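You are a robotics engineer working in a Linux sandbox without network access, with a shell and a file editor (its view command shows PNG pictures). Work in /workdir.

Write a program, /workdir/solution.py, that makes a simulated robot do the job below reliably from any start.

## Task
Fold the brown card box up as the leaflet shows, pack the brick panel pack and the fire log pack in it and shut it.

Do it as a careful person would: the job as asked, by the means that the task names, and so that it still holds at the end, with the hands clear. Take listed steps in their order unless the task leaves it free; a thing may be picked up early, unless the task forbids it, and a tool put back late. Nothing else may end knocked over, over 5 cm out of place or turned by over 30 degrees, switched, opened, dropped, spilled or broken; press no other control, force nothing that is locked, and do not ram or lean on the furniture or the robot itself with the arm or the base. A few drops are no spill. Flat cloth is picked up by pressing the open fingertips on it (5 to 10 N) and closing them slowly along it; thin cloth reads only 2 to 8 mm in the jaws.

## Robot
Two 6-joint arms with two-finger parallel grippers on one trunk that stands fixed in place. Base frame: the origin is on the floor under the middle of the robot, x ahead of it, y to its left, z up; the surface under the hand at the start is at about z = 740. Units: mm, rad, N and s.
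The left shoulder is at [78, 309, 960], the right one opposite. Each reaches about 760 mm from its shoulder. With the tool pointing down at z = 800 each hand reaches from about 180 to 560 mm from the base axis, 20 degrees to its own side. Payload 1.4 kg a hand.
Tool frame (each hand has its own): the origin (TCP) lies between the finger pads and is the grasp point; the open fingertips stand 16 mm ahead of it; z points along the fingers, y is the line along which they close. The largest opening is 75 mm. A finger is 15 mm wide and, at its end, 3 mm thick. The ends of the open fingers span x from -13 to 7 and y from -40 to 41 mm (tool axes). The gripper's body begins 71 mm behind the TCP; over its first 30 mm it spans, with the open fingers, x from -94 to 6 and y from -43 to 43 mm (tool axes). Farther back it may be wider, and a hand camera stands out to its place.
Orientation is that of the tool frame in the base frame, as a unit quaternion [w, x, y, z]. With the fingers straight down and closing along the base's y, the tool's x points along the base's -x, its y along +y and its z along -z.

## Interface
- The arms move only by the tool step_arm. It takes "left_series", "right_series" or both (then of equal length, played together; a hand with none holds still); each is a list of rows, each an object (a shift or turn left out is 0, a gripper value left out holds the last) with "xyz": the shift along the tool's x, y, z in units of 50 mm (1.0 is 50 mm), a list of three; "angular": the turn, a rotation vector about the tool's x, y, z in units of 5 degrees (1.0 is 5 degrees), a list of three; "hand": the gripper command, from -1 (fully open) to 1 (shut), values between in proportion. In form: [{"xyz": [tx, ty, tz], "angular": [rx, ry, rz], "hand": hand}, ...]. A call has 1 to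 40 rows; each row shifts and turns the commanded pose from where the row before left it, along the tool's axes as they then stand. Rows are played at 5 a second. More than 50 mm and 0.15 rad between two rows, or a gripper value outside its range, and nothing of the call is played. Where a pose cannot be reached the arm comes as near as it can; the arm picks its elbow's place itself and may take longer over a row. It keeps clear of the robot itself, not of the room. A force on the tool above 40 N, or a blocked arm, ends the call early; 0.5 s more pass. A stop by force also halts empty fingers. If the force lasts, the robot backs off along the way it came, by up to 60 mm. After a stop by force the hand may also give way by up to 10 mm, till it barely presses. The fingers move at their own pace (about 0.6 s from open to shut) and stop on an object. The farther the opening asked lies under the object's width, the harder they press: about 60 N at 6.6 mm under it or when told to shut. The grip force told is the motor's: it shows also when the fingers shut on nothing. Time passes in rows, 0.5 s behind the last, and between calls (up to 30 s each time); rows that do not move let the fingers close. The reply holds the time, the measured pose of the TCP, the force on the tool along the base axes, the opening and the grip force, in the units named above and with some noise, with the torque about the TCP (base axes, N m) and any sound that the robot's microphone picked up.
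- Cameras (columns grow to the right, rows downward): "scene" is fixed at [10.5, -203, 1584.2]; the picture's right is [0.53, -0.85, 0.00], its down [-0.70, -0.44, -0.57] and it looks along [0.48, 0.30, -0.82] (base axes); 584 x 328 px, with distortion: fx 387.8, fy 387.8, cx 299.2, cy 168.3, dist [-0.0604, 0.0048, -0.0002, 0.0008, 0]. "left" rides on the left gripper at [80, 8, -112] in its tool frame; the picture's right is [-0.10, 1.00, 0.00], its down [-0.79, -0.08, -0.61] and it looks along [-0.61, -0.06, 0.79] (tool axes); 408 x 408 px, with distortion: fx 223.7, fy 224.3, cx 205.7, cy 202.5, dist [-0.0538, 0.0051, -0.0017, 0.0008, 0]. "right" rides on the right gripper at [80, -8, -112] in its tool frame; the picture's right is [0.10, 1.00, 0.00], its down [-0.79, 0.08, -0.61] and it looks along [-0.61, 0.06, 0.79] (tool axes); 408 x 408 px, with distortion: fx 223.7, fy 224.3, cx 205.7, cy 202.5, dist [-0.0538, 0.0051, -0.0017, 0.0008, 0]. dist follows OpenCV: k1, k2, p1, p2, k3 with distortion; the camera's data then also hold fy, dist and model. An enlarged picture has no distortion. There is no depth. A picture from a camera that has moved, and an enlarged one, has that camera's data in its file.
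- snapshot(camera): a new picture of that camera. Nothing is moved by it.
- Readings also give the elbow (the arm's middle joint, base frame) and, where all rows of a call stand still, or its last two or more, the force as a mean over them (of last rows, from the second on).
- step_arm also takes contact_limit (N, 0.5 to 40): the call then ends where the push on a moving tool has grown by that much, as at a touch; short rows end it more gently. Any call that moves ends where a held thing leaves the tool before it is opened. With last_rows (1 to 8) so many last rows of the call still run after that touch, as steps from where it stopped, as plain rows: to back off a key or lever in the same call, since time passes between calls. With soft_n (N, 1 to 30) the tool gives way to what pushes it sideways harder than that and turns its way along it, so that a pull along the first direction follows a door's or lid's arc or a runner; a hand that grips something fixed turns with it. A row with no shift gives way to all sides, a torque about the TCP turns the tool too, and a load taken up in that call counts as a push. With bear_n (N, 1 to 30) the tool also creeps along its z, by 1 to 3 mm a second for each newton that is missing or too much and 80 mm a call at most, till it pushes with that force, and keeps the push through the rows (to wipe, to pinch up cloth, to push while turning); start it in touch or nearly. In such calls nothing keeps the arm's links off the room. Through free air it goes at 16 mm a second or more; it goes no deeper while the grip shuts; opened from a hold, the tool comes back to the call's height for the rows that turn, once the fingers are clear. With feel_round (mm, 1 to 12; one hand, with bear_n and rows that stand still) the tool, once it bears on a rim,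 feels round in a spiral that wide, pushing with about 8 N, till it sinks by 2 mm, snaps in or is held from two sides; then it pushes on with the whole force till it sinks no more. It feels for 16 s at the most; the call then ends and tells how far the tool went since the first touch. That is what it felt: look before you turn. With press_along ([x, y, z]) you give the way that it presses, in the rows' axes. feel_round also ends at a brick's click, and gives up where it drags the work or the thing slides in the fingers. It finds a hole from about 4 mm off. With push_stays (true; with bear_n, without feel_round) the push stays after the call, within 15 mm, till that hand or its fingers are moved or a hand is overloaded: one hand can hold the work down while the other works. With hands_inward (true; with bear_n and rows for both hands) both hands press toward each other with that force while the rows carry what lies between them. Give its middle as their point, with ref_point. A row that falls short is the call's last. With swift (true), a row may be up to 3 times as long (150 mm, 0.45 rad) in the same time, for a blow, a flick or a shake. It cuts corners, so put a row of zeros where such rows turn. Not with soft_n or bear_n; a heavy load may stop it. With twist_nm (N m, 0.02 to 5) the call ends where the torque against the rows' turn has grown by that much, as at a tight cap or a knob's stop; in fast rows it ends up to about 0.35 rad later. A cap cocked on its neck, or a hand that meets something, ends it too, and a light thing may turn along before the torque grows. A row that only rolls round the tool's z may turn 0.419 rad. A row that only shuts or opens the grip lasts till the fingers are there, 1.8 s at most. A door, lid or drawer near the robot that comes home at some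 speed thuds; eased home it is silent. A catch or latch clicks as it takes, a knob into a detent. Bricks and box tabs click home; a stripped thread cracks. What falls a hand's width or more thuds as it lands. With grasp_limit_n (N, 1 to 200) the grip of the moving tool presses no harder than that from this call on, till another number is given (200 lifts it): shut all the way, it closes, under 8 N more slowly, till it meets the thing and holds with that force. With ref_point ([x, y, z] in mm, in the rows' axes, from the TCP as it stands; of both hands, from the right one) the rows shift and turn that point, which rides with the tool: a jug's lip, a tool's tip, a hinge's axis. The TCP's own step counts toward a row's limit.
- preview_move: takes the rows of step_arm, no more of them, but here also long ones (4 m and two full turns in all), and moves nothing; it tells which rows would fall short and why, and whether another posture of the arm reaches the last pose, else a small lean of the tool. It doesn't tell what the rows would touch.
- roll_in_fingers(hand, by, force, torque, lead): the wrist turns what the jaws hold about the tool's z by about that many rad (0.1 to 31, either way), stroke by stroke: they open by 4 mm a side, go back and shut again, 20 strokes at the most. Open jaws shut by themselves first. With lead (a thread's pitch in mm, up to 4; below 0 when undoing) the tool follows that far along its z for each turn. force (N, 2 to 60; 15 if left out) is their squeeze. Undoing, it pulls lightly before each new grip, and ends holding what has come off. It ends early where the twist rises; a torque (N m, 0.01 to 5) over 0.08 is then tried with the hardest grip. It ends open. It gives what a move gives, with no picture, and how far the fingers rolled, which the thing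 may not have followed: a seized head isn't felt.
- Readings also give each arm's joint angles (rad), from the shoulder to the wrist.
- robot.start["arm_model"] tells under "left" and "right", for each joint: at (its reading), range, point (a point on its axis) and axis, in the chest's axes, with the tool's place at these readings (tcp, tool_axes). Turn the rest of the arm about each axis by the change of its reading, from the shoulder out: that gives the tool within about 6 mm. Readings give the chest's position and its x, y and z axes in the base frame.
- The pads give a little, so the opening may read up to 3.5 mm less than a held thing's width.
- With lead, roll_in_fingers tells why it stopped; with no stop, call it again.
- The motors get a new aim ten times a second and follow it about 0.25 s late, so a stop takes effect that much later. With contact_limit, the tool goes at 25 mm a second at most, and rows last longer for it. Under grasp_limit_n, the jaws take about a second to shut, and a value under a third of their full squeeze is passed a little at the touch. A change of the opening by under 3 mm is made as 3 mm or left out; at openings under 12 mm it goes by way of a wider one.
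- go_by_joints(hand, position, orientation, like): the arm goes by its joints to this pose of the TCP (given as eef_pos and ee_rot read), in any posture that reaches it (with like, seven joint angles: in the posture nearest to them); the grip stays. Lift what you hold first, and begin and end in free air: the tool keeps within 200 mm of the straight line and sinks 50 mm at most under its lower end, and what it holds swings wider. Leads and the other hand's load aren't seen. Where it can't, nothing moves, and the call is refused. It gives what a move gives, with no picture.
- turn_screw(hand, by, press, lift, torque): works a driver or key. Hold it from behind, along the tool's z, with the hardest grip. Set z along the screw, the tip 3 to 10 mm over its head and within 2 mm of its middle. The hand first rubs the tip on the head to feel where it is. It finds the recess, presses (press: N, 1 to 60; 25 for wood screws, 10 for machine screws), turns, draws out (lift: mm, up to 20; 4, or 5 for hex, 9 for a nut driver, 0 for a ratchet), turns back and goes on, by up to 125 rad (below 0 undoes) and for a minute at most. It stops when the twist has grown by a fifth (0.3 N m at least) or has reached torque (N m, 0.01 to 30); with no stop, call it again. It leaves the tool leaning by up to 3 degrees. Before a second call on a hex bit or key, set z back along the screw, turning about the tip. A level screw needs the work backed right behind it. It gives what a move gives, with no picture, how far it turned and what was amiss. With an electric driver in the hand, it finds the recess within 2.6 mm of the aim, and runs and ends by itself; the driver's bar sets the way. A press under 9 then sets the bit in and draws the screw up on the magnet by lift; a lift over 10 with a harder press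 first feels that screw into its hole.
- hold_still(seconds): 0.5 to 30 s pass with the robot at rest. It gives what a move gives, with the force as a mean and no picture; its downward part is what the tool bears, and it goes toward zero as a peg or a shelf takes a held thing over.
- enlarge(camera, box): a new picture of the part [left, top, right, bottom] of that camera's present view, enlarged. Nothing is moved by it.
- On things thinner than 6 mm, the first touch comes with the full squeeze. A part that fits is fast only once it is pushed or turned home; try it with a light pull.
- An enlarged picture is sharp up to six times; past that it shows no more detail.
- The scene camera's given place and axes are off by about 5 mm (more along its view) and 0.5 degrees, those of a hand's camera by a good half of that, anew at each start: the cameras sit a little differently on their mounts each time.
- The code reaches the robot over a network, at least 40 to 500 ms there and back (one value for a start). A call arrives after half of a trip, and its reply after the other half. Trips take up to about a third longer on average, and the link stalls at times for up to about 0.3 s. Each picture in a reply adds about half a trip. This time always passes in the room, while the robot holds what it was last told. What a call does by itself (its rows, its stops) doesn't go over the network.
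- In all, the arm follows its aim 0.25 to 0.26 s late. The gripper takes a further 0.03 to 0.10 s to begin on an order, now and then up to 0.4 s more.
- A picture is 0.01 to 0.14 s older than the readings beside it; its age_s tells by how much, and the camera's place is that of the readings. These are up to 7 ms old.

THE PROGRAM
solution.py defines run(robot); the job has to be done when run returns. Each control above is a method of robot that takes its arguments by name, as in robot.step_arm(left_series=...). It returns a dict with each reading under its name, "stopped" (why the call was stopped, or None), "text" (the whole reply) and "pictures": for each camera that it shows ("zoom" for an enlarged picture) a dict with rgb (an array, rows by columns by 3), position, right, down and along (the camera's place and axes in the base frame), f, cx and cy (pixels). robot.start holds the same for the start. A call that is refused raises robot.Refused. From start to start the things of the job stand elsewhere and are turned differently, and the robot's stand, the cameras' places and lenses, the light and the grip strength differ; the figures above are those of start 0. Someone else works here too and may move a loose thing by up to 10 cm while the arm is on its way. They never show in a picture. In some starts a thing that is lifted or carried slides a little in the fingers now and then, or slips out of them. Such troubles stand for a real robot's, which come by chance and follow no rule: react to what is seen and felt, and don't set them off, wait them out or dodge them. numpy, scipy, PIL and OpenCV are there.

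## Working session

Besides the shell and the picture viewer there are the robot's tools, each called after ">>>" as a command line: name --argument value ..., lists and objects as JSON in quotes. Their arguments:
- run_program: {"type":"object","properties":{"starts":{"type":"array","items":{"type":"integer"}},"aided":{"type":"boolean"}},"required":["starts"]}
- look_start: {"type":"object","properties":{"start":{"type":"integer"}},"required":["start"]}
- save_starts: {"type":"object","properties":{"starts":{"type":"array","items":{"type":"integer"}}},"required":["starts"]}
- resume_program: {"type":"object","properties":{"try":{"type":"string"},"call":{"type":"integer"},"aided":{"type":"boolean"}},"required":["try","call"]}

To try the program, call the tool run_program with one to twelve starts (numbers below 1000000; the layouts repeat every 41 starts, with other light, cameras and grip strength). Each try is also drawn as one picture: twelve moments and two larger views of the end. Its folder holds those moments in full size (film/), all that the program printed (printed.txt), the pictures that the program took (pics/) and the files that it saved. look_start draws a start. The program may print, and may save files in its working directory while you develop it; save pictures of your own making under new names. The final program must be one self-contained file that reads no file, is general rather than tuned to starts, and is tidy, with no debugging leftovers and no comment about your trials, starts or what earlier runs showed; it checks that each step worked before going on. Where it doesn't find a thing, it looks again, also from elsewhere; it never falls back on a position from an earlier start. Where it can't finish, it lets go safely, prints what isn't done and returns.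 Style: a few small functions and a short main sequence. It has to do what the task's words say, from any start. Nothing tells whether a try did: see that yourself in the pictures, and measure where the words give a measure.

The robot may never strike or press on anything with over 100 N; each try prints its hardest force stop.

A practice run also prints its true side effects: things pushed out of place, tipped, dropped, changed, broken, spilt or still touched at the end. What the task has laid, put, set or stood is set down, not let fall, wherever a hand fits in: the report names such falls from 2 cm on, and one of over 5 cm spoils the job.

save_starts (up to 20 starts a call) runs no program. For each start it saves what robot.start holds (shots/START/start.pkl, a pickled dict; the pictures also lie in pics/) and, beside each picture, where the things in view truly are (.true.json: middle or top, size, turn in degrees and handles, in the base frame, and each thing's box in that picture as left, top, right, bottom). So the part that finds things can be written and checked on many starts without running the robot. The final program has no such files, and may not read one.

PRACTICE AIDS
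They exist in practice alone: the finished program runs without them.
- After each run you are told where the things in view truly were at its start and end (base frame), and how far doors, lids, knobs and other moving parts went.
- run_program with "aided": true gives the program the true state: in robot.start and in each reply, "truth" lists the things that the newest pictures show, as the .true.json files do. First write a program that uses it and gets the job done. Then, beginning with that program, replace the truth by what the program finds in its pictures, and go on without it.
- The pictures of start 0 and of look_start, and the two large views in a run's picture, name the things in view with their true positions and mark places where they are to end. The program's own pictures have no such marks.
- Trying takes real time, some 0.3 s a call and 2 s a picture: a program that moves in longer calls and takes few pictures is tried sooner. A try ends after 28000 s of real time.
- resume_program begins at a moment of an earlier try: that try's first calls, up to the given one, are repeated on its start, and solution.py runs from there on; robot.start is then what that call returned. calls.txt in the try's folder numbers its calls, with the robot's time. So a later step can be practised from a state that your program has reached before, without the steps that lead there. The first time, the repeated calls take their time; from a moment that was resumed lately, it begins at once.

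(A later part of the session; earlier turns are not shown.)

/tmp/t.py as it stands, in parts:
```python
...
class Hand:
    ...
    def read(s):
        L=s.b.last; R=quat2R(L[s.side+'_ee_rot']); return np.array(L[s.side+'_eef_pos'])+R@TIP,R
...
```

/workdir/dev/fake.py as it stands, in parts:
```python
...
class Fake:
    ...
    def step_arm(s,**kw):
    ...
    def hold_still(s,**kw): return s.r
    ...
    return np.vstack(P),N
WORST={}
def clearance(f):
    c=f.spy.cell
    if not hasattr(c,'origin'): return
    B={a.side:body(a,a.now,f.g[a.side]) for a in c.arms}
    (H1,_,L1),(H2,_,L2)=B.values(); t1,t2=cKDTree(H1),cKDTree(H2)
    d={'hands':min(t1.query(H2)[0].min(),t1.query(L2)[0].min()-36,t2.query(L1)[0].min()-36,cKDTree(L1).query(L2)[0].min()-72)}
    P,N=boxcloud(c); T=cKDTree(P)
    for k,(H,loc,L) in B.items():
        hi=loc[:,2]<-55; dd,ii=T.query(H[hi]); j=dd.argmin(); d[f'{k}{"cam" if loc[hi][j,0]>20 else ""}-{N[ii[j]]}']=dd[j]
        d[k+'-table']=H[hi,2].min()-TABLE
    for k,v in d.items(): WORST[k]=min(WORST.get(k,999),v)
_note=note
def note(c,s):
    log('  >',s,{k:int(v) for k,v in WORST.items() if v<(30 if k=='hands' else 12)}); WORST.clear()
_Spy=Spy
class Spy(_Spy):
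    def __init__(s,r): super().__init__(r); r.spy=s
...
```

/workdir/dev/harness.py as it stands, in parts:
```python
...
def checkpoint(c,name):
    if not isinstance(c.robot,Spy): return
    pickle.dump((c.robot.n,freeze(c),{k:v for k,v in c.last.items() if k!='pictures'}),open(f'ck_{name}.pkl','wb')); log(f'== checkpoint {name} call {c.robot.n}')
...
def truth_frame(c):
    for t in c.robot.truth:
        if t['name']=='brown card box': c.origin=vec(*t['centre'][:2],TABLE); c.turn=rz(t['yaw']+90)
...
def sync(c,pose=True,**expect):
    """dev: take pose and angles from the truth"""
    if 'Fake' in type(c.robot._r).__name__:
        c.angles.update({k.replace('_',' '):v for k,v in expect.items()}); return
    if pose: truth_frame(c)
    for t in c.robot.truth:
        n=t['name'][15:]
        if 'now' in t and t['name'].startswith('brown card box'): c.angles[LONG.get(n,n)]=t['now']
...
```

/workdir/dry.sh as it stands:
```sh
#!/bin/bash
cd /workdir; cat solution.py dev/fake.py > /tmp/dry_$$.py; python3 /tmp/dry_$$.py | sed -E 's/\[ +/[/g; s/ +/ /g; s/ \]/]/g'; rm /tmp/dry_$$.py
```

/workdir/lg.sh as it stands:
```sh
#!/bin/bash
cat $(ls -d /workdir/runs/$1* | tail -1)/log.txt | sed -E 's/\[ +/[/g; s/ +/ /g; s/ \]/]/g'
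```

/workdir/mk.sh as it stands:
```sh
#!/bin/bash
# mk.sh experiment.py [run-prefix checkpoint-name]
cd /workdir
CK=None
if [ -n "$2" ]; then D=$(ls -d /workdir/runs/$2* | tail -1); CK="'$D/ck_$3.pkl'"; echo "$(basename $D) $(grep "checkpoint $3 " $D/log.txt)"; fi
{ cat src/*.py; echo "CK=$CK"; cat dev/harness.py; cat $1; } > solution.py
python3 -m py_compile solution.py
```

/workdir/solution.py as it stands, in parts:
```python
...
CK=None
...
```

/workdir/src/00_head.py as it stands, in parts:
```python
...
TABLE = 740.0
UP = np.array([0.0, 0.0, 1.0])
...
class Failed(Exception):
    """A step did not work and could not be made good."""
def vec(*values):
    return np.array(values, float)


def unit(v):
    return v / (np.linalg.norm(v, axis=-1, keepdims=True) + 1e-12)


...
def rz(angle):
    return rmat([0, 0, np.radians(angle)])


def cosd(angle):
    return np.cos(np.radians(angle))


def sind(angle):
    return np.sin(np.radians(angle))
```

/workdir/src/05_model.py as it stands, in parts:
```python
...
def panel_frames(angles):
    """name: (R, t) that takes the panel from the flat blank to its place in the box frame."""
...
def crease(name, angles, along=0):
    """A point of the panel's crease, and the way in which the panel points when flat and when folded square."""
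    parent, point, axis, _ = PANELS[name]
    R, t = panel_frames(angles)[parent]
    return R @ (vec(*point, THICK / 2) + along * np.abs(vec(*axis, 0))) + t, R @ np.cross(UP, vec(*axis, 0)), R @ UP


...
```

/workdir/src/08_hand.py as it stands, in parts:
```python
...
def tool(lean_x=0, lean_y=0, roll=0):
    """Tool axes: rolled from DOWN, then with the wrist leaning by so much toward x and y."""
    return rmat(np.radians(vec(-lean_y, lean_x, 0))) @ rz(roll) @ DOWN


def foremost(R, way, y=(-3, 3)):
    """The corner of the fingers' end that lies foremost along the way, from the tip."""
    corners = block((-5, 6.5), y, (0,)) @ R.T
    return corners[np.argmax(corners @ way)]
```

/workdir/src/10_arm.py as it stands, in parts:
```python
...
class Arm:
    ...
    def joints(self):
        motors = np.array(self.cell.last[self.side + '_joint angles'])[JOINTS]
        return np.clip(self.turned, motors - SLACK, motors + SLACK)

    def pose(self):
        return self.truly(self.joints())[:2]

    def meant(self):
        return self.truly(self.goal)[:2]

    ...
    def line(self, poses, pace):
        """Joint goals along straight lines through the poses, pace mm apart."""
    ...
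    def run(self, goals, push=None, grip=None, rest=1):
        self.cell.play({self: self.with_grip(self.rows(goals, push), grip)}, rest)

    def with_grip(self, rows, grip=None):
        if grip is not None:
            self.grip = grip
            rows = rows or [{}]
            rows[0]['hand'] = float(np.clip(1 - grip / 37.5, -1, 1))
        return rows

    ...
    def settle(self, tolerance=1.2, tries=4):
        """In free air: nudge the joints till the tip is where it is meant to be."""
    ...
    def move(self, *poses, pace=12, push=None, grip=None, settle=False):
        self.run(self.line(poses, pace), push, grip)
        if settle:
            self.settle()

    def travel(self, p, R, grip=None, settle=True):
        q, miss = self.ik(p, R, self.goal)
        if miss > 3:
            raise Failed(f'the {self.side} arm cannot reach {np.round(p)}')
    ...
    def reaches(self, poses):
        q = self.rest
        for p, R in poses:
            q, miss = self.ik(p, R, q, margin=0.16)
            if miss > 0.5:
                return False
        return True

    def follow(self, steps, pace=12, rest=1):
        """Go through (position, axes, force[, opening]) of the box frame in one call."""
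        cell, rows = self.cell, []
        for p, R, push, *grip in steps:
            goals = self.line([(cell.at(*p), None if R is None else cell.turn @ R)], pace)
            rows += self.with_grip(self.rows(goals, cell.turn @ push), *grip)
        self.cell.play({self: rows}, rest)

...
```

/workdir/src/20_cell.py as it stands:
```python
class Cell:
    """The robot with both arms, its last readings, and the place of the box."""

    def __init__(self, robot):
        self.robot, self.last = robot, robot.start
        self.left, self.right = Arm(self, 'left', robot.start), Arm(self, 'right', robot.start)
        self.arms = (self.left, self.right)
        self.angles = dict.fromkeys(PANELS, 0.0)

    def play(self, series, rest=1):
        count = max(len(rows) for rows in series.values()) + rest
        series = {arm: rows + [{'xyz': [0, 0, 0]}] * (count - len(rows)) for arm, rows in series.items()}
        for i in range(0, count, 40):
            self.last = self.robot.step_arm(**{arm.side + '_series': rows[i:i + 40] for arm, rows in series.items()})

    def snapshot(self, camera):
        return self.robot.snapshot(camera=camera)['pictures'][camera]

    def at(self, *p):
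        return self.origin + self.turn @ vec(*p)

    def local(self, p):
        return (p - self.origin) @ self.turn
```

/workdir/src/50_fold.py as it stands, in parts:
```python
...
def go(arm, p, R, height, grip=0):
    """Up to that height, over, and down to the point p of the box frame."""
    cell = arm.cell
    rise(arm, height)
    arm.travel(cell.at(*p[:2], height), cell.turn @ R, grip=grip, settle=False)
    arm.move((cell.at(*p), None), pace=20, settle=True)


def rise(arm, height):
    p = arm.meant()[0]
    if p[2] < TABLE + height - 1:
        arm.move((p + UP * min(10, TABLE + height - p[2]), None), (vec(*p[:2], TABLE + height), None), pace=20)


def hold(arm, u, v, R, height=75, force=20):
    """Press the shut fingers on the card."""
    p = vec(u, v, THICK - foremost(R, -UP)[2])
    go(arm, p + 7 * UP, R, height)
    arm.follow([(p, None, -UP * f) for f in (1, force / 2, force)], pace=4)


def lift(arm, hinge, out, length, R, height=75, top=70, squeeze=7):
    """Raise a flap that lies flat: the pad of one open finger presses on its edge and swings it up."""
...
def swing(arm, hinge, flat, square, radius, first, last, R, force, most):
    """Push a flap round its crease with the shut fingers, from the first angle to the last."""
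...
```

```bash
cd /workdir && python3 - <<'E'
import re
p='src/20_cell.py'; s=open(p).read()
s=s.replace("""            self.last = self.robot.step_arm(**{arm.side + '_series': rows[i:i + 40] for arm, rows in series.items()})
""","""            self.last = self.robot.step_arm(**{arm.side + '_series': rows[i:i + 40] for arm, rows in series.items()}, **options)
            if self.last['stopped'] or 'out of reach' in self.last['text']:
                for arm in series:
                    arm.goal = arm.aim = arm.joints()
                raise Failed('a move was stopped: ' + (self.last['stopped'] or 'out of reach'))
""").replace("def play(self, series, rest=1):","def play(self, series, rest=1, **options):")
s=s.rstrip()+"""

    @property
    def heading(self):
        return np.degrees(np.arctan2(self.turn[1, 0], self.turn[0, 0]))


"""
open(p,'w').write(s)
p='src/10_arm.py'; s=open(p).read()
s=s.replace("""        self.cell.play({self: self.with_grip(self.rows(goals, push), grip)}, rest)""","""        self.cell.play({self: self.with_grip(self.rows(goals, push), grip)}, rest)

    def clasp(self, force):
        \"\"\"Shut the fingers with that force; tells the opening.\"\"\"
        self.cell.play({self: self.with_grip([], 0)}, rest=7, grasp_limit_n=force)
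        return self.cell.last[self.side + '_gripper_width']""")
s=s.replace("            self.settle()\n\n\n\n","            self.settle()\n\n")
open(p,'w').write(s.rstrip()+"\n\n\n")
p='src/50_fold.py'; s=open(p).read()
s+='''

def drag(cell, origin, heading, grips, height=85, force=5):
    """Slide the box to that place with both hands' fingers pressed on it; grips: arm: (u, v, tool axes in the room)."""
    for arm, (u, v, R) in grips.items():
        hold(arm, u, v, cell.turn.T @ R, height, force)
    start, first = cell.origin, cell.heading
    count = int(max(np.linalg.norm(origin - start) / 10, abs(heading - first) / 4)) + 2
    points = {arm: cell.local(arm.meant()[0]) for arm in grips}
    series = {arm: [] for arm in grips}
    for share in np.arange(1, count + 1) / count:
        cell.origin, cell.turn = start + (origin - start) * share, rz(first + (heading - first) * share)
        for arm, rows in series.items():
            p = cell.at(*points[arm])
            rows += arm.rows(arm.line([(p, None)], 50), force * (0.4 * unit(p - arm.meant()[0]) - UP))
        for rows in series.values():
            rows += [{}] * (max(map(len, series.values())) - len(rows))
    cell.play(series, rest=2)
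    cell.play({arm: arm.rows(arm.line([(arm.pose()[0] + UP * z, None) for z in (4, 12, height)], 20)) for arm in grips})
'''
open(p,'w').write(s)
p='dev/fake.py'; s=open(p).read()
s=s.replace("        d[k+'-table']=H[hi,2].min()-TABLE\n","""        d[k+'-table']=H[hi,2].min()-TABLE
        d[k+'-foot']=np.linalg.norm(H[:,:2]-vec(60,300 if k=='left' else -300),axis=1).min()-160
        d[k+'-stand']=np.maximum(H[:,0]-165,H[:,2]-790).min()
        rod=np.linspace(vec(*ROD,745),vec(*ROD,926),20); t=cKDTree(rod); d[k+'-rod']=min(t.query(H)[0].min()-8,t.query(L)[0].min()-44)
    for a in c.arms: d[a.side+'-J6']=np.degrees(np.minimum(a.now-a.limits[:,0],a.limits[:,1]-a.now)).min()+5
    d['box-rod']=np.abs(P[:,:2]-ROD).max(1).min()-28
""").replace("WORST={}","WORST={}; ROD=vec(*eval(os.environ.get('ROD','555,-309')))")
open(p,'w').write(s)
E
cat > dev/s3.py <<'E'
FAKE=lambda c:'Fake' in type(c.robot._r).__name__
def thing(c,name): return [t for t in c.robot.truth if t['name']==name][0]
def err(a): return a.cell.local(a.pose()[0])-a.cell.local(a.meant()[0])
def away(arm):
    rise(arm,95); arm.travel(vec(330,250*arm.sign,890),tool(0,10*arm.sign),settle=False)
def pick_to(c,arm,p,yaw,q,roll2,height=12,z=3.5):
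    az=np.degrees(np.arctan2(*(p-arm.points[0])[1::-1])); roll=(yaw-az+90)%180-90+az
    for k in (0,8,16,24):
        R=tool(-k*cosd(az),-k*sind(az),roll)
        if arm.reaches([(p+UP*4,R),(p+UP*60,R)]): break
    rise(arm,90); arm.travel(p+UP*60,R,grip=75,settle=False); arm.move((p+UP*(z+k/6),None),settle=True)
    w=arm.clasp(12); note(c,f'clasp {w} lean {k}')
    arm.move((p+UP*(z+height+k),rz(roll)@rz(-roll)@R)); 
    R2=rz(roll2-roll)@R
    for way in q[:-1]: arm.move((way+UP*(z+height+k),None),pace=20)
    arm.move((q[-1]+UP*(z+height+k),R2),(q[-1]+UP*(z+k/6),None),pace=20); arm.run([arm.goal],grip=75,rest=3); rise(arm,90)
def park_packs(c):
    for name,q in (('brick panel pack',[vec(350,-450,TABLE)]),('fire log pack',[vec(420,-200,TABLE),vec(350,-350,TABLE)])):
        t=thing(c,name); pick_to(c,c.right,vec(*t['centre'][:2],TABLE),t['yaw'],q,0)
    c.last=c.robot.step_arm(right_series=[{'xyz':[0,0,0]}],grasp_limit_n=200)
def side(c,arm,other):
    s=arm.sign; name=arm.side+' side'
    hold(other,0,-35*s,tool(-12,-17*s,0))
    h,f,q=crease(name,c.angles)
    for _ in range(4):
        ok=lift(arm,h,f,50.8,tool(0,6*s)); note(c,f'lift {ok}'); rise(arm,85); sync(c,**{name:35})
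        if ok: break
    assert c.angles[name]>15
    R=tool(0,20*s)
    go(arm,h+f*62+UP*8,R,85)
    short=swing(arm,h,f,q,42,12,137,R,3,6); note(c,f'over {short:.1f}')
    swing(arm,h,f,q,42,137,60,R,0,0); sync(c,**{name:70}); note(c,'rest'); rise(arm,80)
def ear(c,arm,e):
    s=arm.sign; name=f"{arm.side} {'back' if e>0 else 'front'} ear"
    R=tool(-6 if e>0 else 0,0,0)
    def step(u,v,g,fu,fv,z=14): return vec(u*e,(v+g/2)*s,z),R,vec(fu*e,fv*s,0),g
    out=0 if e>0 else 10
    p=step(94+out,118,20,0,0)[0]; go(arm,p,R,80,grip=20); c.angles[name]=90
    for seg in ([(94+out,72,20,0,-1.3),(86+out,52,40,-.8,-1)],[(70+out,40,62,-1.3,0),(45+out,38,62,-1.3,.3)],[(32,44,46,-1,.5),(27,58,22,-.3,0)]):
        arm.follow([step(*x) for x in seg],pace=10); note(c,f'{name} {seg[-1][:2]} e{err(arm)}')
    arm.follow([step(27,68,11,0,0)]); w=arm.clasp(25); note(c,f'pinch {w} e{err(arm)}')
    c.last=c.robot.hold_still(seconds=4)
    arm.follow([step(27,60,22,0,0)],rest=2); rise(arm,85); sync(c,**{name:90}); note(c,'rest')
def stage_a(c):
    L,R=c.arms
    park_packs(c); note(c,'parked')
    drag(c,vec(380,30,TABLE),0,{L:(0,100,tool(0,12)),R:(0,-100,tool(0,-12))}); note(c,'dragged'); sync(c); checkpoint(c,'A')
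    away(R); side(c,R,L); away(L); side(c,L,R); checkpoint(c,'sides')
def stage_ears(c):
    for arm,other in (c.arms,c.arms[::-1]):
        away(arm); away(other); hold(other,0,-35*arm.sign,tool(-12,-25*arm.sign,0),85,12)
        ear(c,arm,-1); ear(c,arm,1)
    checkpoint(c,'ears'); away(c.right); away(c.left); c.snapshot('scene')
def experiment(c):
    c.robot.verbose=False
    for a in c.arms: a.__dict__.setdefault('load',np.zeros(6))
    if 'calib' in CK: truth_frame(c); stage_a(c)
    stage_ears(c)
E
./mk.sh dev/s3.py 015 calib && ./dry.sh 2>&1 | cut -c1-200 | head -50
```

```text
015_start0 == checkpoint calib call 57
 > clasp 0.0 lean 0 {'left-foot': -72, 'right-foot': -65}
 > clasp 0.0 lean 8 {'left-foot': -72, 'right-rod': -7}
 > parked {'left-foot': -72, 'right-rod': -6}
 > dragged {'left-foot': -51}
== checkpoint A call 93
 seat [-0. -0. -0.] end r 51.2 a 70
 > lift True {'right-foot': 1}
 > over 0.8 {}
 > rest {}
 seat [-0. 0. -0.] end r 51.1 a 70
 > lift True {'left-foot': 1}
 > over 0.7 {}
 > rest {}
== checkpoint sides call 129
 > left front ear (96, 52) e[0.9 0.4 0.1] {'left-foot': -6, 'right-right side': 10, 'right-foot': 2, 'left-left front ear': 9}
 > left front ear (55, 38) e[-0.2 -1.1 0.1] {'left-left front ear': 11, 'right-right side': 10}
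 > left front ear (27, 58) e[-0.2 -1.1 0.1] {'right-right side': 10}
 > pinch 0.0 e[-0.9 -0.7 -0.1] {'right-right side': 10}
 > rest {'right-right side': 10}
 > left back ear (86, 52) e[-0. 1. -0.2] {'right-right side': 10}
 > left back ear (45, 38) e[-0. 0.9 -0.2] {'right-right side': 10}
 > left back ear (27, 58) e[-0. 0.9 -0.1] {'left-left back ear': 11, 'right-right side': 10}
 > pinch 0.0 e[-0.9 -0.7 -0.2] {'right-right side': 10}
 > rest {'right-right side': 10}
 > right front ear (96, 52) e[1.1 -0.4 0.1] {'left-left back ear': 8, 'left-foot': 1, 'right-foot': 1, 'right-right front ear': 9}
 > right front ear (55, 38) e[-0.4 1.2 0.1] {'left-left back ear': 8, 'right-right front ear': 11}
 > right front ear (27, 58) e[-0.4 1.2 0.1] {'left-left back ear': 8}
 > pinch 0.0 e[-1.1 0.6 -0.2] {'left-left back ear': 8}
 > rest {'left-left back ear': 8}
 > right back ear (86, 52) e[0.1 -1.1 -0.2] {'left-left back ear': 8}
 > right back ear (45, 38) e[0.1 -1.1 -0.2] {'left-left back ear': 8}
 > right back ear (27, 58) e[0.1 -1. -0.2] {'left-left back ear': 8, 'right-right back ear': 11}
 > pinch 0.0 e[-1. 0.7 -0.2] {'left-left back ear': 8}
 > rest {'left-left back ear': 8}
== checkpoint ears call 199
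```

```bash
cd /workdir && sed -i "s/np.linalg.norm(H\[:,:2\]-vec(60,300 if k=='left' else -300),axis=1).min()-160/np.maximum(np.linalg.norm(H[:,:2]-vec(60,300 if k=='left' else -300),axis=1)-160,H[:,2]-930).min()/" dev/fake.py && python3 - <<'E'
p='/workdir/dev/s3.py'; s=open(p).read()
s=s.replace("t['yaw'],q,0)","t['yaw']+(90 if 'fire' in name else 0),q,0)").replace("hold(other,0,-35*arm.sign,tool(-12,-25*arm.sign,0),85,12)","hold(other,-5,-28*arm.sign,tool(-12,-25*arm.sign,0),85,12)")
open(p,'w').write(s)
E
./mk.sh dev/s3.py 015 calib && ./dry.sh 2>&1 | cut -c1-200 | grep -v "{}" | head -20
```

```text
015_start0 == checkpoint calib call 57
 > clasp 0.0 lean 8 {'right-rod': -6}
 > parked {'right-foot': 1}
 > dragged {'right-foot': 7}
== checkpoint A call 93
 seat [-0. -0. -0.] end r 51.2 a 70
 seat [-0. 0. -0.] end r 51.1 a 70
== checkpoint sides call 129
 > left front ear (96, 52) e[0.9 0.4 0.1] {'left-foot': -4, 'right-right side': 8, 'left-left front ear': 9}
 > left front ear (55, 38) e[-0.2 -1.1 0.1] {'left-left front ear': 11, 'right-right side': 8}
 > left front ear (27, 58) e[-0.2 -1.1 0.1] {'right-right side': 8}
 > pinch 0.0 e[-0.9 -0.7 -0.1] {'right-right side': 8}
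 > rest {'right-right side': 8}
 > left back ear (86, 52) e[-0. 1. -0.2] {'right-right side': 8}
 > left back ear (45, 38) e[-0. 0.9 -0.2] {'right-right side': 8}
 > left back ear (27, 58) e[-0. 0.9 -0.1] {'left-left back ear': 11, 'right-right side': 8}
 > pinch 0.0 e[-0.9 -0.7 -0.2] {'right-right side': 8}
 > rest {'right-right side': 8}
 > right front ear (96, 52) e[1.1 -0.4 0.1] {'left-left side': 8, 'right-right front ear': 9}
 > right front ear (55, 38) e[-0.4 1.2 0.1] {'left-left side': 8, 'right-right front ear': 11}
 > right front ear (27, 58) e[-0.4 1.2 0.1] {'left-left side': 8}
```

>>> resume_program --try "015_start0" --call 57 --aided true

```text
start 0: the program ran to its end; ended at 124 s after 8 calls; force stops 1, the hardest at 40 N; side effects: stair rod is still touched; picture: runs/020_start0/film.png
truly, at the start (base frame, mm): brown card box middle [400.0, 26.0, 741.0], turned -66.0 degrees; brick panel pack middle [437.0, -188.0, 748.0], turned -82.0 degrees; brown card box inside top [402.0, 27.0, 743.0], turned -66.0 degrees; fire log pack middle [567.0, -209.0, 748.0], turned -74.0 degrees; brass tie rod middle [555.0, -309.0, 836.0], turned 90.0 degrees; brown card box right front ear middle [359.0, -103.0, 741.0], turned to -0.0 degrees (shut 90.0, open 0.0); brown card box right side middle [441.0, -67.0, 741.0], turned to -0.0 degrees (shut 90.0, open 0.0); stair tread middle [532.0, -420.0, 773.0], turned 96.0 degrees; brown card box inner wall middle [265.0, -32.0, 741.0], turned to -0.0 degrees (shut 90.0, open 0.0); brown card box wall top middle [292.0, -21.0, 741.0], turned to -0.0 degrees (shut 90.0, open 0.0); stair tread middle [653.0, -307.0, 773.0], turned 84.0 degrees; brown card box front wall middle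 [318.0, -10.0, 741.0], turned to -0.0 degrees (shut 90.0, open 0.0); brown card box right back ear middle [523.0, -31.0, 741.0], turned to 0.0 degrees (shut 90.0, open 0.0); brown card box left back ear middle [441.0, 156.0, 741.0], turned to 0.0 degrees (shut 90.0, open 0.0); brown card box left lid wing middle [526.0, 181.0, 741.0], turned to 0.0 degrees (shut 90.0, open 0.0); brown card box back wall middle [483.0, 62.0, 741.0], turned to -0.0 degrees (shut 90.0, open 0.0)
truly, at the end (base frame, mm): brown card box middle [400.0, 26.0, 741.0], turned -66.0 degrees; brick panel pack middle [342.0, -448.0, 748.0], turned 180.0 degrees; brown card box inside top [402.0, 27.0, 743.0], turned -66.0 degrees; fire log pack middle [567.0, -209.0, 748.0], turned -74.0 degrees; brass tie rod middle [557.0, -308.0, 836.0], turned 142.0 degrees; stair tread middle [532.0, -420.0, 773.0], turned 96.0 degrees; stair tread middle [596.0, -418.0, 773.0], turned 95.0 degrees; stair tread middle [653.0, -307.0, 773.0], turned 84.0 degrees; stair tread middle [661.0, -421.0, 773.0], turned 90.0 degrees; stair tread middle [724.0, -418.0, 773.0], turned 89.0 degrees; stair floor board middle [625.0, -580.0, 771.0], turned -90.0 degrees; brown card box left side middle [359.0, 120.0, 741.0], turned to -0.0 degrees (shut 90.0, open 0.0); stair tread middle [533.0, -743.0, 773.0], turned -94.0 degrees; stair tread middle [600.0, -738.0, 773.0], turned -86.0 degrees; brown card box left back ear middle [441.0, 156.0, 741.0], turned to 0.0 degrees (shut 90.0, open 0.0); brown card box left front ear middle [277.0, 84.0, 741.0], turned to -0.0 degrees (shut 90.0, open 0.0)
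truly, parts that move: brown card box right front ear turns from 90 (shut) to 0 (open) degrees: -0 at the start, -0 to -0 on the way, -0 at the end; brown card box right side turns from 90 (shut) to 0 (open) degrees: -0 at the start, -0 to -0 on the way, -0 at the end; brown card box inner wall turns from 90 (shut) to 0 (open) degrees: -0 at the start, -0 to -0 on the way, -0 at the end; brown card box wall top turns from 90 (shut) to 0 (open) degrees: -0 at the start, -0 to -0 on the way, -0 at the end; brown card box front wall turns from 90 (shut) to 0 (open) degrees: -0 at the start, -0 to -0 on the way, -0 at the end; brown card box right back ear turns from 90 (shut) to 0 (open) degrees: 0 at the start, 0 to 0 on the way, 0 at the end; brown card box left back ear turns from 90 (shut) to 0 (open) degrees: 0 at the start, 0 to 0 on the way, 0 at the end; brown card box left lid wing turns from 90 (shut) to 0 (open) degrees: 0 at the start, 0 to 0 on the way, 0 at the end
```

```bash
cd /workdir && ./lg.sh | cut -c1-220 | head -60
```

```text
 > clasp 47.2 lean 0 #60 box(400,26,741;24) 
#65 124s R[-60. -441.7 114.3] e[-116.9 -159.1 54.3] box(400,26,741;24) stops so far: 1, the hardest at 40 N | stopped in row 13 (right hand): the force on the tool passed its limit at 40 N (the readings are from after th
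^^^^^^^^^^^^^^^^^^^^^^^^^^^^^^^^^
 File "solution.py", line 671, in pick_to
 rise(arm,90); arm.travel(p+UP*60,R,grip=75,settle=False); arm.move((p+UP*(z+k/6),None),settle=True)
 ~~~~~~~~~~^^^^^^^^^^^^^^^^^^^^^^^^^^^^^^^^
 File "solution.py", line 313, in travel
 self.run(self.sweep(q), grip=grip, rest=2)
 ~~~~~~~~^^^^^^^^^^^^^^^^^^^^^^^^^^^^^^^^^^
 File "solution.py", line 271, in run
 self.cell.play({self: self.with_grip(self.rows(goals, push), grip)}, rest)
 ~~~~~~~~~~~~~~^^^^^^^^^^^^^^^^^^^^^^^^^^^^^^^^^^^^^^^^^^^^^^^^^^^^^^^^^^^^
 File "solution.py", line 360, in play
 raise Failed('a move was stopped: ' + (self.last['stopped'] or 'out of reach'))
<run_path>.Failed: a move was stopped: stopped in row 13 (right hand): the force on the tool passed its limit at 40 N (the readings are from after the stop); the commanded pose is now the measured one
```

```bash
cd /workdir && python3 - <<'E'
p='/workdir/dev/s3.py'; s=open(p).read()
s=s.replace("""(('brick panel pack',[vec(350,-450,TABLE)]),('fire log pack',[vec(420,-200,TABLE),vec(350,-350,TABLE)]))""","""(('brick panel pack',[vec(350,-400,TABLE)]),)""")
open(p,'w').write(s)
E
./mk.sh dev/s3.py 015 calib && ./dry.sh 2>&1 | grep -E "rod|hands|Error|Failed" | cut -c1-200| head
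```

```text
015_start0 == checkpoint calib call 57
```

>>> resume_program --try "015_start0" --call 57 --aided true

```text
start 0: the program ran to its end; ended at 378 s after 143 calls; force stops 0; side effects: none; picture: runs/021_start0/film.png
truly, at the start (base frame, mm): brown card box middle [400.0, 26.0, 741.0], turned -66.0 degrees; brick panel pack middle [437.0, -188.0, 748.0], turned -82.0 degrees; brown card box inside top [402.0, 27.0, 743.0], turned -66.0 degrees; fire log pack middle [567.0, -209.0, 748.0], turned -74.0 degrees; brass tie rod middle [555.0, -309.0, 836.0], turned 90.0 degrees; brown card box right front ear middle [359.0, -103.0, 741.0], turned to -0.0 degrees (shut 90.0, open 0.0); brown card box right side middle [441.0, -67.0, 741.0], turned to -0.0 degrees (shut 90.0, open 0.0); stair tread middle [532.0, -420.0, 773.0], turned 96.0 degrees; brown card box inner wall middle [265.0, -32.0, 741.0], turned to -0.0 degrees (shut 90.0, open 0.0); brown card box wall top middle [292.0, -21.0, 741.0], turned to -0.0 degrees (shut 90.0, open 0.0); stair tread middle [653.0, -307.0, 773.0], turned 84.0 degrees; brown card box front wall middle [318.0, -10.0, 741.0], turned to -0.0 degrees (shut 90.0, open 0.0); brown card box right back ear middle [523.0, -31.0, 741.0], turned to 0.0 degrees (shut 90.0, open 0.0); brown card box left back ear middle [441.0, 156.0, 741.0], turned to 0.0 degrees (shut 90.0, open 0.0); brown card box left lid wing middle [526.0, 181.0, 741.0], turned to 0.0 degrees (shut 90.0, open 0.0); brown card box back wall middle [483.0, 62.0, 741.0], turned to -0.0 degrees (shut 90.0, open 0.0)
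truly, at the end (base frame, mm): brown card box middle [389.0, 30.0, 742.0], turned -80.0 degrees; brick panel pack middle [343.0, -398.0, 748.0], turned 180.0 degrees; brown card box inside top [391.0, 31.0, 743.0], turned -80.0 degrees; fire log pack middle [567.0, -209.0, 748.0], turned -74.0 degrees; brown card box left side middle [374.0, 114.0, 766.0], turned to 69.6 degrees (shut 90.0, open 0.0); brown card box left front ear middle [285.0, 98.0, 766.0], turned to 0.9 degrees (shut 90.0, open 0.0); brown card box left back ear middle [462.0, 130.0, 765.0], turned to -0.1 degrees (shut 90.0, open 0.0); brown card box right front ear middle [316.0, -70.0, 765.0], turned to 1.3 degrees (shut 90.0, open 0.0); brown card box right side middle [405.0, -54.0, 765.0], turned to 67.8 degrees (shut 90.0, open 0.0); brown card box left lid wing middle [547.0, 152.0, 742.0], turned to 0.1 degrees (shut 90.0, open 0.0); brown card box front wall middle [301.0, 14.0, 742.0], turned to 0.8 degrees (shut 90.0, open 0.0); brown card box wall top middle [272.0, 9.0, 742.0], turned to 0.0 degrees (shut 90.0, open 0.0); brown card box back wall middle [477.0, 47.0, 742.0], turned to -0.0 degrees (shut 90.0, open 0.0); brown card box right back ear middle [492.0, -38.0, 765.0], turned to -0.1 degrees (shut 90.0, open 0.0); brown card box inner wall middle [244.0, 4.0, 743.0], turned to 0.4 degrees (shut 90.0, open 0.0); stair tread middle [532.0, -420.0, 773.0], turned 96.0 degrees
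truly, parts that move: brown card box right front ear turns from 90 (shut) to 0 (open) degrees: -0 at the start, -0 to 6 on the way, 1.3 at the end; brown card box right side turns from 90 (shut) to 0 (open) degrees: -0 at the start, -0 to 132.6 on the way, 67.8 at the end; brown card box inner wall turns from 90 (shut) to 0 (open) degrees: -0 at the start, -0 to 0.4 on the way, 0.4 at the end; brown card box wall top turns from 90 (shut) to 0 (open) degrees: -0 at the start, -0 to 0.5 on the way, 0 at the end; brown card box front wall turns from 90 (shut) to 0 (open) degrees: -0 at the start, -1 to 1 on the way, 0.8 at the end; brown card box right back ear turns from 90 (shut) to 0 (open) degrees: 0 at the start, -0.1 to 13.1 on the way, -0.1 at the end; brown card box left back ear turns from 90 (shut) to 0 (open) degrees: 0 at the start, -1.4 to 12.8 on the way, -0.1 at the end; brown card box left lid wing turns from 90 (shut) to 0 (open) degrees: 0 at the start, 0 to 0.1 on the way, 0.1 at the end
```

```bash
cd /workdir && ./lg.sh | cut -c1-220 | head -60
```

```text
 > clasp 47.2 lean 0 #60 box(400,26,741;24) 
 > parked #65 box(400,26,741;24) 
 > dragged #79 box(390,28,742;10) 
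== checkpoint A call 79
 seat [0.1 2.5 1.7] end r 49.0 a 45
 > lift True #91 box(390,28,741;10) RS=42
 > over 0.9 #95 box(390,28,741;10) RS=133
 > rest #96 box(390,28,741;10) RS=68
 seat [-0.3 -2.2 2.] end r 49.6 a 55
 > lift True #115 box(390,28,741;10) LS=52 RS=68
 > over 0.9 #122 box(390,28,741;10) LB=-1 LF=-1 LS=135 RS=68
 > rest #123 box(390,28,741;10) LB=-1 LF=-1 LS=70 RS=68
== checkpoint sides call 124
 > left front ear (96, 52) e[-4.2 18.5 1.7] #138 box(389,28,742;10) FW=-1 LB=-1 LF=6 LS=113 RS=68
 > left front ear (55, 38) e[-29.2 37.3 1.2] #139 box(390,28,742;10) LB=-1 LF=3 LS=117 RS=68
 > left front ear (27, 58) e[-16.4 17.2 -0.5] #140 box(390,27,741;9) LB=-1 LF=1 LS=110 RS=68
 > pinch 0.0 e[-5.6 5.1 -2.] #142 box(390,27,741;9) LB=-1 LF=1 LS=104 RS=68
 > rest #145 box(390,27,741;9) LB=-1 LF=1 LS=70 RS=68
 > left back ear (86, 52) e[10.8 15.3 4.5] #152 box(390,27,742;9 tilt1) BW=-2 FW=1 LB=13 LF=1 LID=2 LS=107 RS=68
 > left back ear (45, 38) e[41.6 27.9 7.9] #153 box(390,26,743;9 tilt1) BW=-4 FW=1 LB=13 LF=1 LID=3 LS=111 RS=68
 > left back ear (27, 58) e[34.3 16.7 7.7] #154 box(389,26,742;9) BW=-2 FW=1 LB=10 LF=1 LID=1 LS=107 RS=68
 > pinch 0.0 e[10. 4. 4.5] #156 box(389,26,741;9) FW=1 LF=1 LS=99 RS=68
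 > rest #159 box(389,26,741;9) FW=1 LF=1 LS=70 RS=68
 > right front ear (96, 52) e[-6.7 -16. 3.8] #174 box(388,26,742;9) FW=-1 LF=1 LS=70 RF=6 RS=111
 > right front ear (55, 38) e[-27.9 -30.8 4.6] #175 box(389,27,742;9) LF=1 LS=70 RF=3 RS=114
 > right front ear (27, 58) e[-11.5 -13.7 2.6] #176 box(390,28,741;10) LF=1 LS=70 RF=2 RS=106
 > pinch 0.0 e[-3.9 -3.7 0.7] #178 box(390,28,741;10) LF=1 LS=70 RF=1 RS=99
 > rest #181 box(390,29,741;10) LF=1 LS=70 RF=1 RS=68
 > right back ear (86, 52) e[9.7 -15.9 5.] #188 box(390,29,742;10 tilt1) BW=-2 LF=1 LID=1 LS=70 RB=13 RF=1 RS=105
 > right back ear (45, 38) e[32.9 -28.4 11.4] #189 box(390,30,742;11 tilt1) BW=-2 FW=1 LF=1 LID=2 LS=70 RB=12 RF=1 RS=107
 > right back ear (27, 58) e[30.8 -20.1 10.9] #190 box(389,30,742;10) BW=-1 FW=1 LF=1 LID=1 LS=70 RB=10 RF=1 RS=104
 > pinch 0.0 e[10.8 -4.6 7.] #192 box(389,30,741;10) FW=1 LF=1 LS=70 RF=1 RS=94
 > rest #195 box(389,30,741;10) FW=1 LF=1 LS=70 RF=1 RS=68
== checkpoint ears call 195
```

```bash
cd /workdir && python3 - <<'E'
p='/workdir/dev/s3.py'; s=open(p).read()
a=s.index('def ear('); b=s.index('def stage_a(')
s=s[:a]+'''def ear(c,arm,e):
    s=arm.sign; name=f"{arm.side} {'back' if e>0 else 'front'} ear"; side=arm.side+' side'
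    def pose(a,tilt=84):
        R,t=panel_frames({side:tilt,name:a})[name]
        x,z=vec(-e,0,0),vec(0,-s,0)
        return R@vec(93*e,106*s,1.4)+t, R@np.array([x,np.cross(z,x),z]).T
    ok=[a for a in range(0,161,5) if arm.reaches([(c.at(*pose(a)[0]),c.turn@pose(a)[1])]) or e<0 and a>90]
    first,last=(35,150) if e<0 else (0,max(ok))
    p=pose(0,72)[0]+vec(0,8*s,0)
    go(arm,p,pose(first)[1],85,grip=60)
    arm.follow([(*pose(first),0*UP,10)],pace=8); w=arm.clasp(20); note(c,f'{name} {first} {last} pinch {w} e{err(arm)}')
    for seg in np.array_split(np.linspace(first,last,15)[1:],2):
        arm.follow([(*pose(a),0*UP) for a in seg],pace=20); note(c,f'{seg[-1]} e{err(arm)}')
    arm.follow([(*pose(a,80),0*UP) for a in np.linspace(last,last/2,6)[1:]],pace=20)
    arm.run([arm.goal],grip=30,rest=2); rise(arm,85); sync(c,**{name:75}); note(c,'rest')
def flatten(c,arm):
    s=arm.sign; name=f"{arm.side} back ear"; R=tool(-6,0,0)
    def step(u,v,g,fu,fv,z=22): return vec(u,(v+g/2)*s,z),R,vec(fu,fv*s,0),g
    go(arm,step(100,44,62,0,0)[0],R,85,grip=62)
    for seg in ([(70,42,62,-1.3,0),(45,40,62,-1.3,.3)],[(32,44,46,-1,.5),(27,58,22,-.3,0)]):
        arm.follow([step(*x) for x in seg],pace=10); note(c,f'{name} {seg[-1][:2]} e{err(arm)}')
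    arm.follow([step(27,68,11,0,0)]); w=arm.clasp(25); note(c,f'pinch {w} e{err(arm)}')
    c.last=c.robot.hold_still(seconds=4)
    arm.follow([step(27,60,22,0,0)],rest=2); rise(arm,85); sync(c,**{name:90}); note(c,'rest')
'''+s[b:]
a=s.index('def stage_ears(')
s=s[:a]+'''def stage_ears(c):
    for arm,other in (c.arms,c.arms[::-1]):
        s=arm.sign
        away(arm); away(other); hold(other,88,-45*s,tool(-12,-30*s,20*s),85,12); ear(c,arm,-1)
        away(arm); hold(other,-85,-55*s,tool(0,-30*s,-20*s),95,12); ear(c,arm,1); flatten(c,arm)
    checkpoint(c,'ears'); away(c.right); away(c.left); c.snapshot('scene')
def experiment(c):
    c.robot.verbose=False; L,R=c.arms
    for a in c.arms: a.__dict__.setdefault('load',np.zeros(6))
    if 'calib' in CK: truth_frame(c); stage_a(c)
    if 'sides' in CK:
        away(L); away(R); c.robot.verbose=True
        drag(c,vec(380,30,TABLE),0,{L:(95,60,tool(-15,25)),R:(-95,-60,tool(0,-20))},force=8); c.robot.verbose=False; sync(c); checkpoint(c,'A2')
    stage_ears(c)
'''
open(p,'w').write(s)
E
./mk.sh dev/s3.py 021 sides && ./dry.sh 2>&1 | cut -c1-200 | grep -v "{}" | grep -v "^#" | head -40
```

```text
021_start0 == checkpoint sides call 124
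== checkpoint A2 call 144
 > left front ear 35 150 pinch 0.0 e[0.6 -0.1 0.1] {'right-right side': 1, 'left-left back ear': 3, 'right-right back ear': 2}
 > 92.5 e[0.1 -0.7 0.2] {'right-right back ear': 2}
 > 150.0 e[0.1 -0.6 0.1] {'right-right back ear': 2}
 > rest {'right-right back ear': 2}
 > left back ear 0 140 pinch 0.0 e[0.8 0.7 0.2] {'right-right back ear': 2, 'right-right side': 0}
 > 70.0 e[-0.1 0.9 -0.2] {'right-right side': 1}
 > 140.0 e[-1.2 -0.9 -0.3] {'right-right side': 1}
 > rest {'right-right side': 1}
 > left back ear (45, 40) e[-0. 0.9 -0.1] {'right-right side': 1}
 > left back ear (27, 58) e[-0. 0.9 -0.1] {'right-right side': 1}
 > pinch 0.0 e[-0.9 -0.7 -0.2] {'right-right side': 1}
 > rest {'right-right side': 1}
 > right front ear 35 150 pinch 0.0 e[0.8 0. 0.2] {'left-left back ear': 3, 'right-right side': 6}
 > 92.5 e[-0.1 0.8 0.2] {'left-left back ear': 3}
 > 150.0 e[-0.8 0.1 -0.2] {'left-left back ear': 3}
 > rest {'left-left back ear': 3}
 > right back ear 0 145 pinch 0.0 e[0.9 -0.7 0.3] {'left-left back ear': 3, 'left-left side': 1, 'left-left front ear': 0}
 > 72.5 e[0.1 -1. -0.2] {'left-left front ear': 0}
 > 145.0 e[-1.4 0.9 -0.3] {'left-left front ear': 0}
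 > rest {'left-left front ear': 0}
 > right back ear (45, 40) e[0.1 -1. -0.2] {'left-left front ear': 0}
 > right back ear (27, 58) e[0.1 -1. -0.2] {'left-left front ear': 0}
 > pinch 0.0 e[-1. 0.7 -0.2] {'left-left front ear': 0}
 > rest {'left-left front ear': 0}
== checkpoint ears call 244
```

```bash
cd /workdir && python3 - <<'E'
p='/workdir/dev/s3.py'; s=open(p).read()
a=s.index('def flatten('); b=s.index('def stage_a(')
s=s[:a]+'''def push_ear(c,arm,e):
    s=arm.sign; name=f"{arm.side} {'back' if e>0 else 'front'} ear"
    def step(a,r,lean,g,z=12):
        R=tool(-6,lean*s,0) if e>0 else tool(0,lean*s,-145*s)
        t=vec(-e*sind(a),-s*cosd(a),0); inner=-g/2*s*np.sign(R[1,1])
        corner=foremost(R,t,(inner,inner+3*np.sign(inner)))
        return vec(e*(61+r*cosd(a)),s*(79-r*sind(a)),z)-1.4*t-corner*vec(1,1,0)+UP*g/2*sind(lean),R,t*1.3*np.clip(a/20,0,1),g
    go(arm,*step(-35,48,25,0)[:2],85)
    segs=[[(-10,46,25,0),(10,46,25,0),(30,46,25,0)],[(50,45,22,0),(70,43,15,0)]]
    segs+=[[(90,40,8,30),(110,40,0,62),(130,40,0,55)],[(150,40,0,35),(165,40,0,22)]] if e>0 else [[(90,42,12,0),(110,42,10,0),(130,42,10,0),(145,42,10,0)]]
    for seg in segs:
        arm.follow([step(*x) for x in seg],pace=10); note(c,f'{name} {seg[-1][:2]} e{err(arm)}')
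    if e>0:
        arm.follow([(vec(27,73*s,22),None,0*UP,13)]); w=arm.clasp(25); note(c,f'pinch {w} e{err(arm)}')
        c.last=c.robot.hold_still(seconds=4)
        arm.follow([(vec(27,71*s,22),None,0*UP,22)],rest=2)
    rise(arm,85); sync(c,**{name:90}); note(c,'rest')
'''+s[b:]
a=s.index('def stage_ears('); b=s.index('def experiment(')
s=s[:a]+'''def stage_ears(c):
    L,R=c.arms
    away(L); away(R); hold(R,150,-10,tool(-20,-20,20),85,12); ear(c,L,-1)
    away(L); hold(R,-5,-28,tool(-12,-25),95,12); push_ear(c,L,1)
    away(L); away(R); hold(L,5,28,tool(-12,25),95,12); push_ear(c,R,-1); push_ear(c,R,1)
    checkpoint(c,'ears'); away(c.right); away(c.left); c.snapshot('scene')
'''+s[b:]
open(p,'w').write(s)
E
./mk.sh dev/s3.py 021 sides && ./dry.sh 2>&1 | cut -c1-200 | grep -v "{}" | grep -v "^#" | head -40
```

```text
021_start0 == checkpoint sides call 124
== checkpoint A2 call 144
 > left front ear 35 150 pinch 0.0 e[0.6 -0.1 0.1] {'right-right side': 1, 'left-left back ear': 3, 'rightcam-right side': 5}
 > 92.5 e[0.1 -0.7 0.2] {'rightcam-right side': 5}
 > 150.0 e[0.1 -0.6 0.1] {'rightcam-right side': 5}
 > rest {'rightcam-right side': 5}
 > left back ear (30, 46) e[0. 1. -0.1] {'rightcam-right side': 5, 'right-right side': 7, 'left-left back ear': 11}
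 > left back ear (70, 43) e[0.7 0.8 -0.1] {'left-left back ear': 10, 'right-right side': 7}
 > left back ear (130, 40) e[-0.1 0.9 -0.1] {'left-left side': 11, 'right-right side': 7}
 > left back ear (165, 40) e[-0.9 -0.7 -0.2] {'right-right side': 7}
 > pinch 0.0 e[0.6 0.6 -0.2] {'right-right side': 7}
 > rest {'right-right side': 7}
 > right front ear (30, 46) e[0.8 0. 0.4] {'left-left back ear': 5, 'right-right side': 7, 'right-foot': 11}
 > right front ear (70, 43) e[0.7 -0.1 0.2] {'hands': 19, 'left-left back ear': 5}
 > right front ear (145, 42) e[-0.4 0.6 -0.1] {'hands': 8, 'left-left back ear': 5}
 > rest {'hands': 24, 'left-left back ear': 5}
 > right back ear (30, 46) e[0.4 -1.1 0.4] {'left-left back ear': 5, 'right-right back ear': 11}
 > right back ear (70, 43) e[1. -0.7 0.4] {'left-left back ear': 5, 'right-right back ear': 10}
 > right back ear (130, 40) e[0.1 -1. -0.2] {'left-left back ear': 5}
 > right back ear (165, 40) e[0.1 -1. -0.2] {'left-left back ear': 5}
 > pinch 0.0 e[0.7 -0.6 -0.2] {'left-left back ear': 5}
 > rest {'left-left back ear': 5}
== checkpoint ears call 221
```

```bash
cd /workdir && sed -i 's/hold(R,150,-10,tool(-20,-20,20),85,12)/hold(R,150,-10,tool(-17,-15,40),85,12)/; s/hold(L,5,28,tool(-12,25),95,12)/hold(L,5,28,tool(-8,28,-15),95,12)/' dev/s3.py && ./mk.sh dev/s3.py 021 sides && ./dry.sh 2>&1 | grep -E "hands|Failed|Error" | cut -c1-200
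```

```text
021_start0 == checkpoint sides call 124
 > right back ear (70, 43) e[1. -0.7 0.4] {'hands': 29, 'left-left back ear': 5, 'right-right back ear': 10}
 > right back ear (130, 40) e[0.1 -1. -0.2] {'hands': 24, 'left-left back ear': 5}
```

>>> resume_program --try "021_start0" --call 124 --aided true

```text
start 0: the program ran to its end; ended at 298 s after 35 calls; force stops 0; side effects: order box lid is still touched; order box left front ear is still touched; picture: runs/022_start0/film.png
truly, at the start (base frame, mm): brown card box middle [400.0, 26.0, 741.0], turned -66.0 degrees; brick panel pack middle [437.0, -188.0, 748.0], turned -82.0 degrees; brown card box inside top [402.0, 27.0, 743.0], turned -66.0 degrees; fire log pack middle [567.0, -209.0, 748.0], turned -74.0 degrees; brass tie rod middle [555.0, -309.0, 836.0], turned 90.0 degrees; brown card box right front ear middle [359.0, -103.0, 741.0], turned to -0.0 degrees (shut 90.0, open 0.0); brown card box right side middle [441.0, -67.0, 741.0], turned to -0.0 degrees (shut 90.0, open 0.0); stair tread middle [532.0, -420.0, 773.0], turned 96.0 degrees; brown card box inner wall middle [265.0, -32.0, 741.0], turned to -0.0 degrees (shut 90.0, open 0.0); brown card box wall top middle [292.0, -21.0, 741.0], turned to -0.0 degrees (shut 90.0, open 0.0); stair tread middle [653.0, -307.0, 773.0], turned 84.0 degrees; brown card box front wall middle [318.0, -10.0, 741.0], turned to -0.0 degrees (shut 90.0, open 0.0); brown card box right back ear middle [523.0, -31.0, 741.0], turned to 0.0 degrees (shut 90.0, open 0.0); brown card box left back ear middle [441.0, 156.0, 741.0], turned to 0.0 degrees (shut 90.0, open 0.0); brown card box left lid wing middle [526.0, 181.0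, 741.0], turned to 0.0 degrees (shut 90.0, open 0.0); brown card box back wall middle [483.0, 62.0, 741.0], turned to -0.0 degrees (shut 90.0, open 0.0)
truly, at the end (base frame, mm): brown card box middle [381.0, 29.0, 742.0], turned -87.0 degrees; brick panel pack middle [343.0, -398.0, 748.0], turned 180.0 degrees; brown card box inside top [383.0, 29.0, 744.0], turned -87.0 degrees; fire log pack middle [567.0, -209.0, 748.0], turned -74.0 degrees; brown card box left front ear middle [290.0, 95.0, 768.0], turned to 22.4 degrees (shut 90.0, open 0.0); brown card box lid middle [556.0, 37.0, 741.0], turned to 1.2 degrees (shut 90.0, open 0.0); brown card box back wall middle [471.0, 33.0, 742.0], turned to -1.6 degrees (shut 90.0, open 0.0); brown card box front wall middle [292.0, 25.0, 742.0], turned to 1.0 degrees (shut 90.0, open 0.0); brown card box right lid wing middle [563.0, -54.0, 742.0], turned to 0.1 degrees (shut 90.0, open 0.0); brown card box wall top middle [263.0, 23.0, 742.0], turned to 0.1 degrees (shut 90.0, open 0.0); brown card box right back ear middle [475.0, -57.0, 764.0], turned to 0.0 degrees (shut 90.0, open 0.0); brown card box left side middle [378.0, 110.0, 767.0], turned to 79.4 degrees (shut 90.0, open 0.0); brown card box inner wall middle [234.0, 22.0, 742.0], turned to -0.0 degrees (shut 90.0, open 0.0); brown card box left back ear middle [467.0, 115.0, 768.0], turned to -1.5 degrees (shut 90.0, open 0.0); brown card box left lid wing middle [554.0, 128.0, 742.0], turned to 0.1 degrees (shut 90.0, open 0.0); brown card box lid flap middle [635.0, 40.0, 741.0], turned to 0.0 degrees (shut 90.0, open 0.0)
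truly, parts that move: brown card box right front ear turns from 90 (shut) to 0 (open) degrees: -0 at the start, -0.1 to -0 on the way, -0.1 at the end; brown card box right side turns from 90 (shut) to 0 (open) degrees: -0 at the start, -0 to 132.6 on the way, 57.6 at the end; brown card box inner wall turns from 90 (shut) to 0 (open) degrees: -0 at the start, -0 to -0 on the way, -0 at the end; brown card box wall top turns from 90 (shut) to 0 (open) degrees: -0 at the start, -0 to 0.1 on the way, 0.1 at the end; brown card box front wall turns from 90 (shut) to 0 (open) degrees: -0 at the start, -0 to 1 on the way, 1 at the end; brown card box right back ear turns from 90 (shut) to 0 (open) degrees: 0 at the start, 0 to 0 on the way, 0 at the end; brown card box left back ear turns from 90 (shut) to 0 (open) degrees: 0 at the start, -2.1 to 0 on the way, -1.5 at the end; brown card box left lid wing turns from 90 (shut) to 0 (open) degrees: 0 at the start, 0 to 0.1 on the way, 0.1 at the end
```

```bash
cd /workdir && ./lg.sh | cut -c1-200 | head -60
```

```text
#129 243s L[91. 60.3 85.] e[-4. 0.3 0.] box(390,28,742;10) LB=-1 LF=-1 LS=70 RS=68 
#130 245s L[91.8 58.3 13.6] e[-3.2 -1.7 0.9] box(390,28,742;10) LB=-2 LF=-1 LS=68 RS=68 
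#131 246s L[94.4 58.8 12.5] e[-0.6 -1.2 -0.2] box(390,28,742;10) LB=-2 LF=-1 LS=68 RS=68 
#132 248s L[95.3 59.6 12.4] e[0.3 -0.4 -0.3] box(390,28,742;10) LB=-2 LF=-1 LS=67 RS=68 
#133 249s L[92.4 63. 2.3] e[-2.6 3. -3.4] box(390,28,742;10) LB=-2 LF=-1 LS=59 RS=68 
#134 252s R[-94. -61.3 86.] e[1. -1.2 0.9] box(390,28,742;10) LB=-2 LF=-1 LS=59 RS=68 
#135 254s R[-98.8 -62.7 10.7] e[-3.8 -2.7 -0.1] box(390,28,741;10) LB=-2 LF=-1 LS=59 RS=65 
#136 255s R[-95.8 -60.6 8.5] e[-0.8 -0.6 -2.3] box(390,28,742;10) LB=-2 LF=-1 LS=58 RS=64 
#137 256s R[-93.8 -57.9 13.5] e[1.2 2.1 2.7] box(390,28,742;10) LB=-2 LF=-1 LS=58 RS=64 
#138 258s R[-93.5 -58.2 12.1] e[1.5 1.8 1.3] box(390,28,742;10) LB=-2 LF=-1 LS=58 RS=64 
#139 259s R[-91.6 -59.5 12.1] e[3.4 0.5 1.3] box(390,28,742;10) LB=-2 LF=-1 LS=58 RS=64 
#140 260s R[-94.3 -63.3 1.] e[0.7 -3.3 -2.8] box(390,28,741;10) LB=-2 LF=-1 LS=58 RS=58 
#141 262s L[90.8 63.4 3.7] e[-4.2 3.4 -1.9] R[-94.1 -63.9 2.5] e[1. -3.9 -1.3] box(381,29,741;3) LB=-2 LF=-1 LS=58 RS=58 
#142 264s L[93.4 64.4 87.9] e[2.7 1. -0.9] R[-93.3 -64.2 88.9] e[0.7 -0.3 1.3] box(381,29,742;3) LB=-2 LF=-1 LS=58 RS=58 
== checkpoint A2 call 142
#159 298s L[-91.7 70.1 32.1] e[-4.5 8.7 -0.5] w8.8 box(381,29,742;3) BW=-2 FW=1 LB=-2 LF=22 LID=1 LS=79 stopped in row 5 (left hand): the held thing left the tool; the commanded pose is now the measur
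ent(c)
 ~~~~~~~~~~^^^
 File "solution.py", line 743, in experiment
 stage_ears(c)
 ~~~~~~~~~~^^^
 File "solution.py", line 732, in stage_ears
 away(L); away(R); hold(R,150,-10,tool(-17,-15,40),85,12); ear(c,L,-1)
 ~~~^^^^^^^^
 File "solution.py", line 703, in ear
 arm.follow([(*pose(first),0*UP,10)],pace=8); w=arm.clasp(20); note(c,f'{name} {first} {last} pinch {w} e{err(arm)}')
 ~~~~~~~~~~^^^^^^^^^^^^^^^^^^^^^^^^^^^^^^^^^
 File "solution.py", line 331, in follow
 self.cell.play({self: rows}, rest)
 ~~~~~~~~~~~~~~^^^^^^^^^^^^^^^^^^^^
 File "solution.py", line 360, in play
 raise Failed('a move was stopped: ' + (self.last['stopped'] or 'out of reach'))
<run_path>.Failed: a move was stopped: stopped in row 5 (left hand): the held thing left the tool; the commanded pose is now the measured one
```

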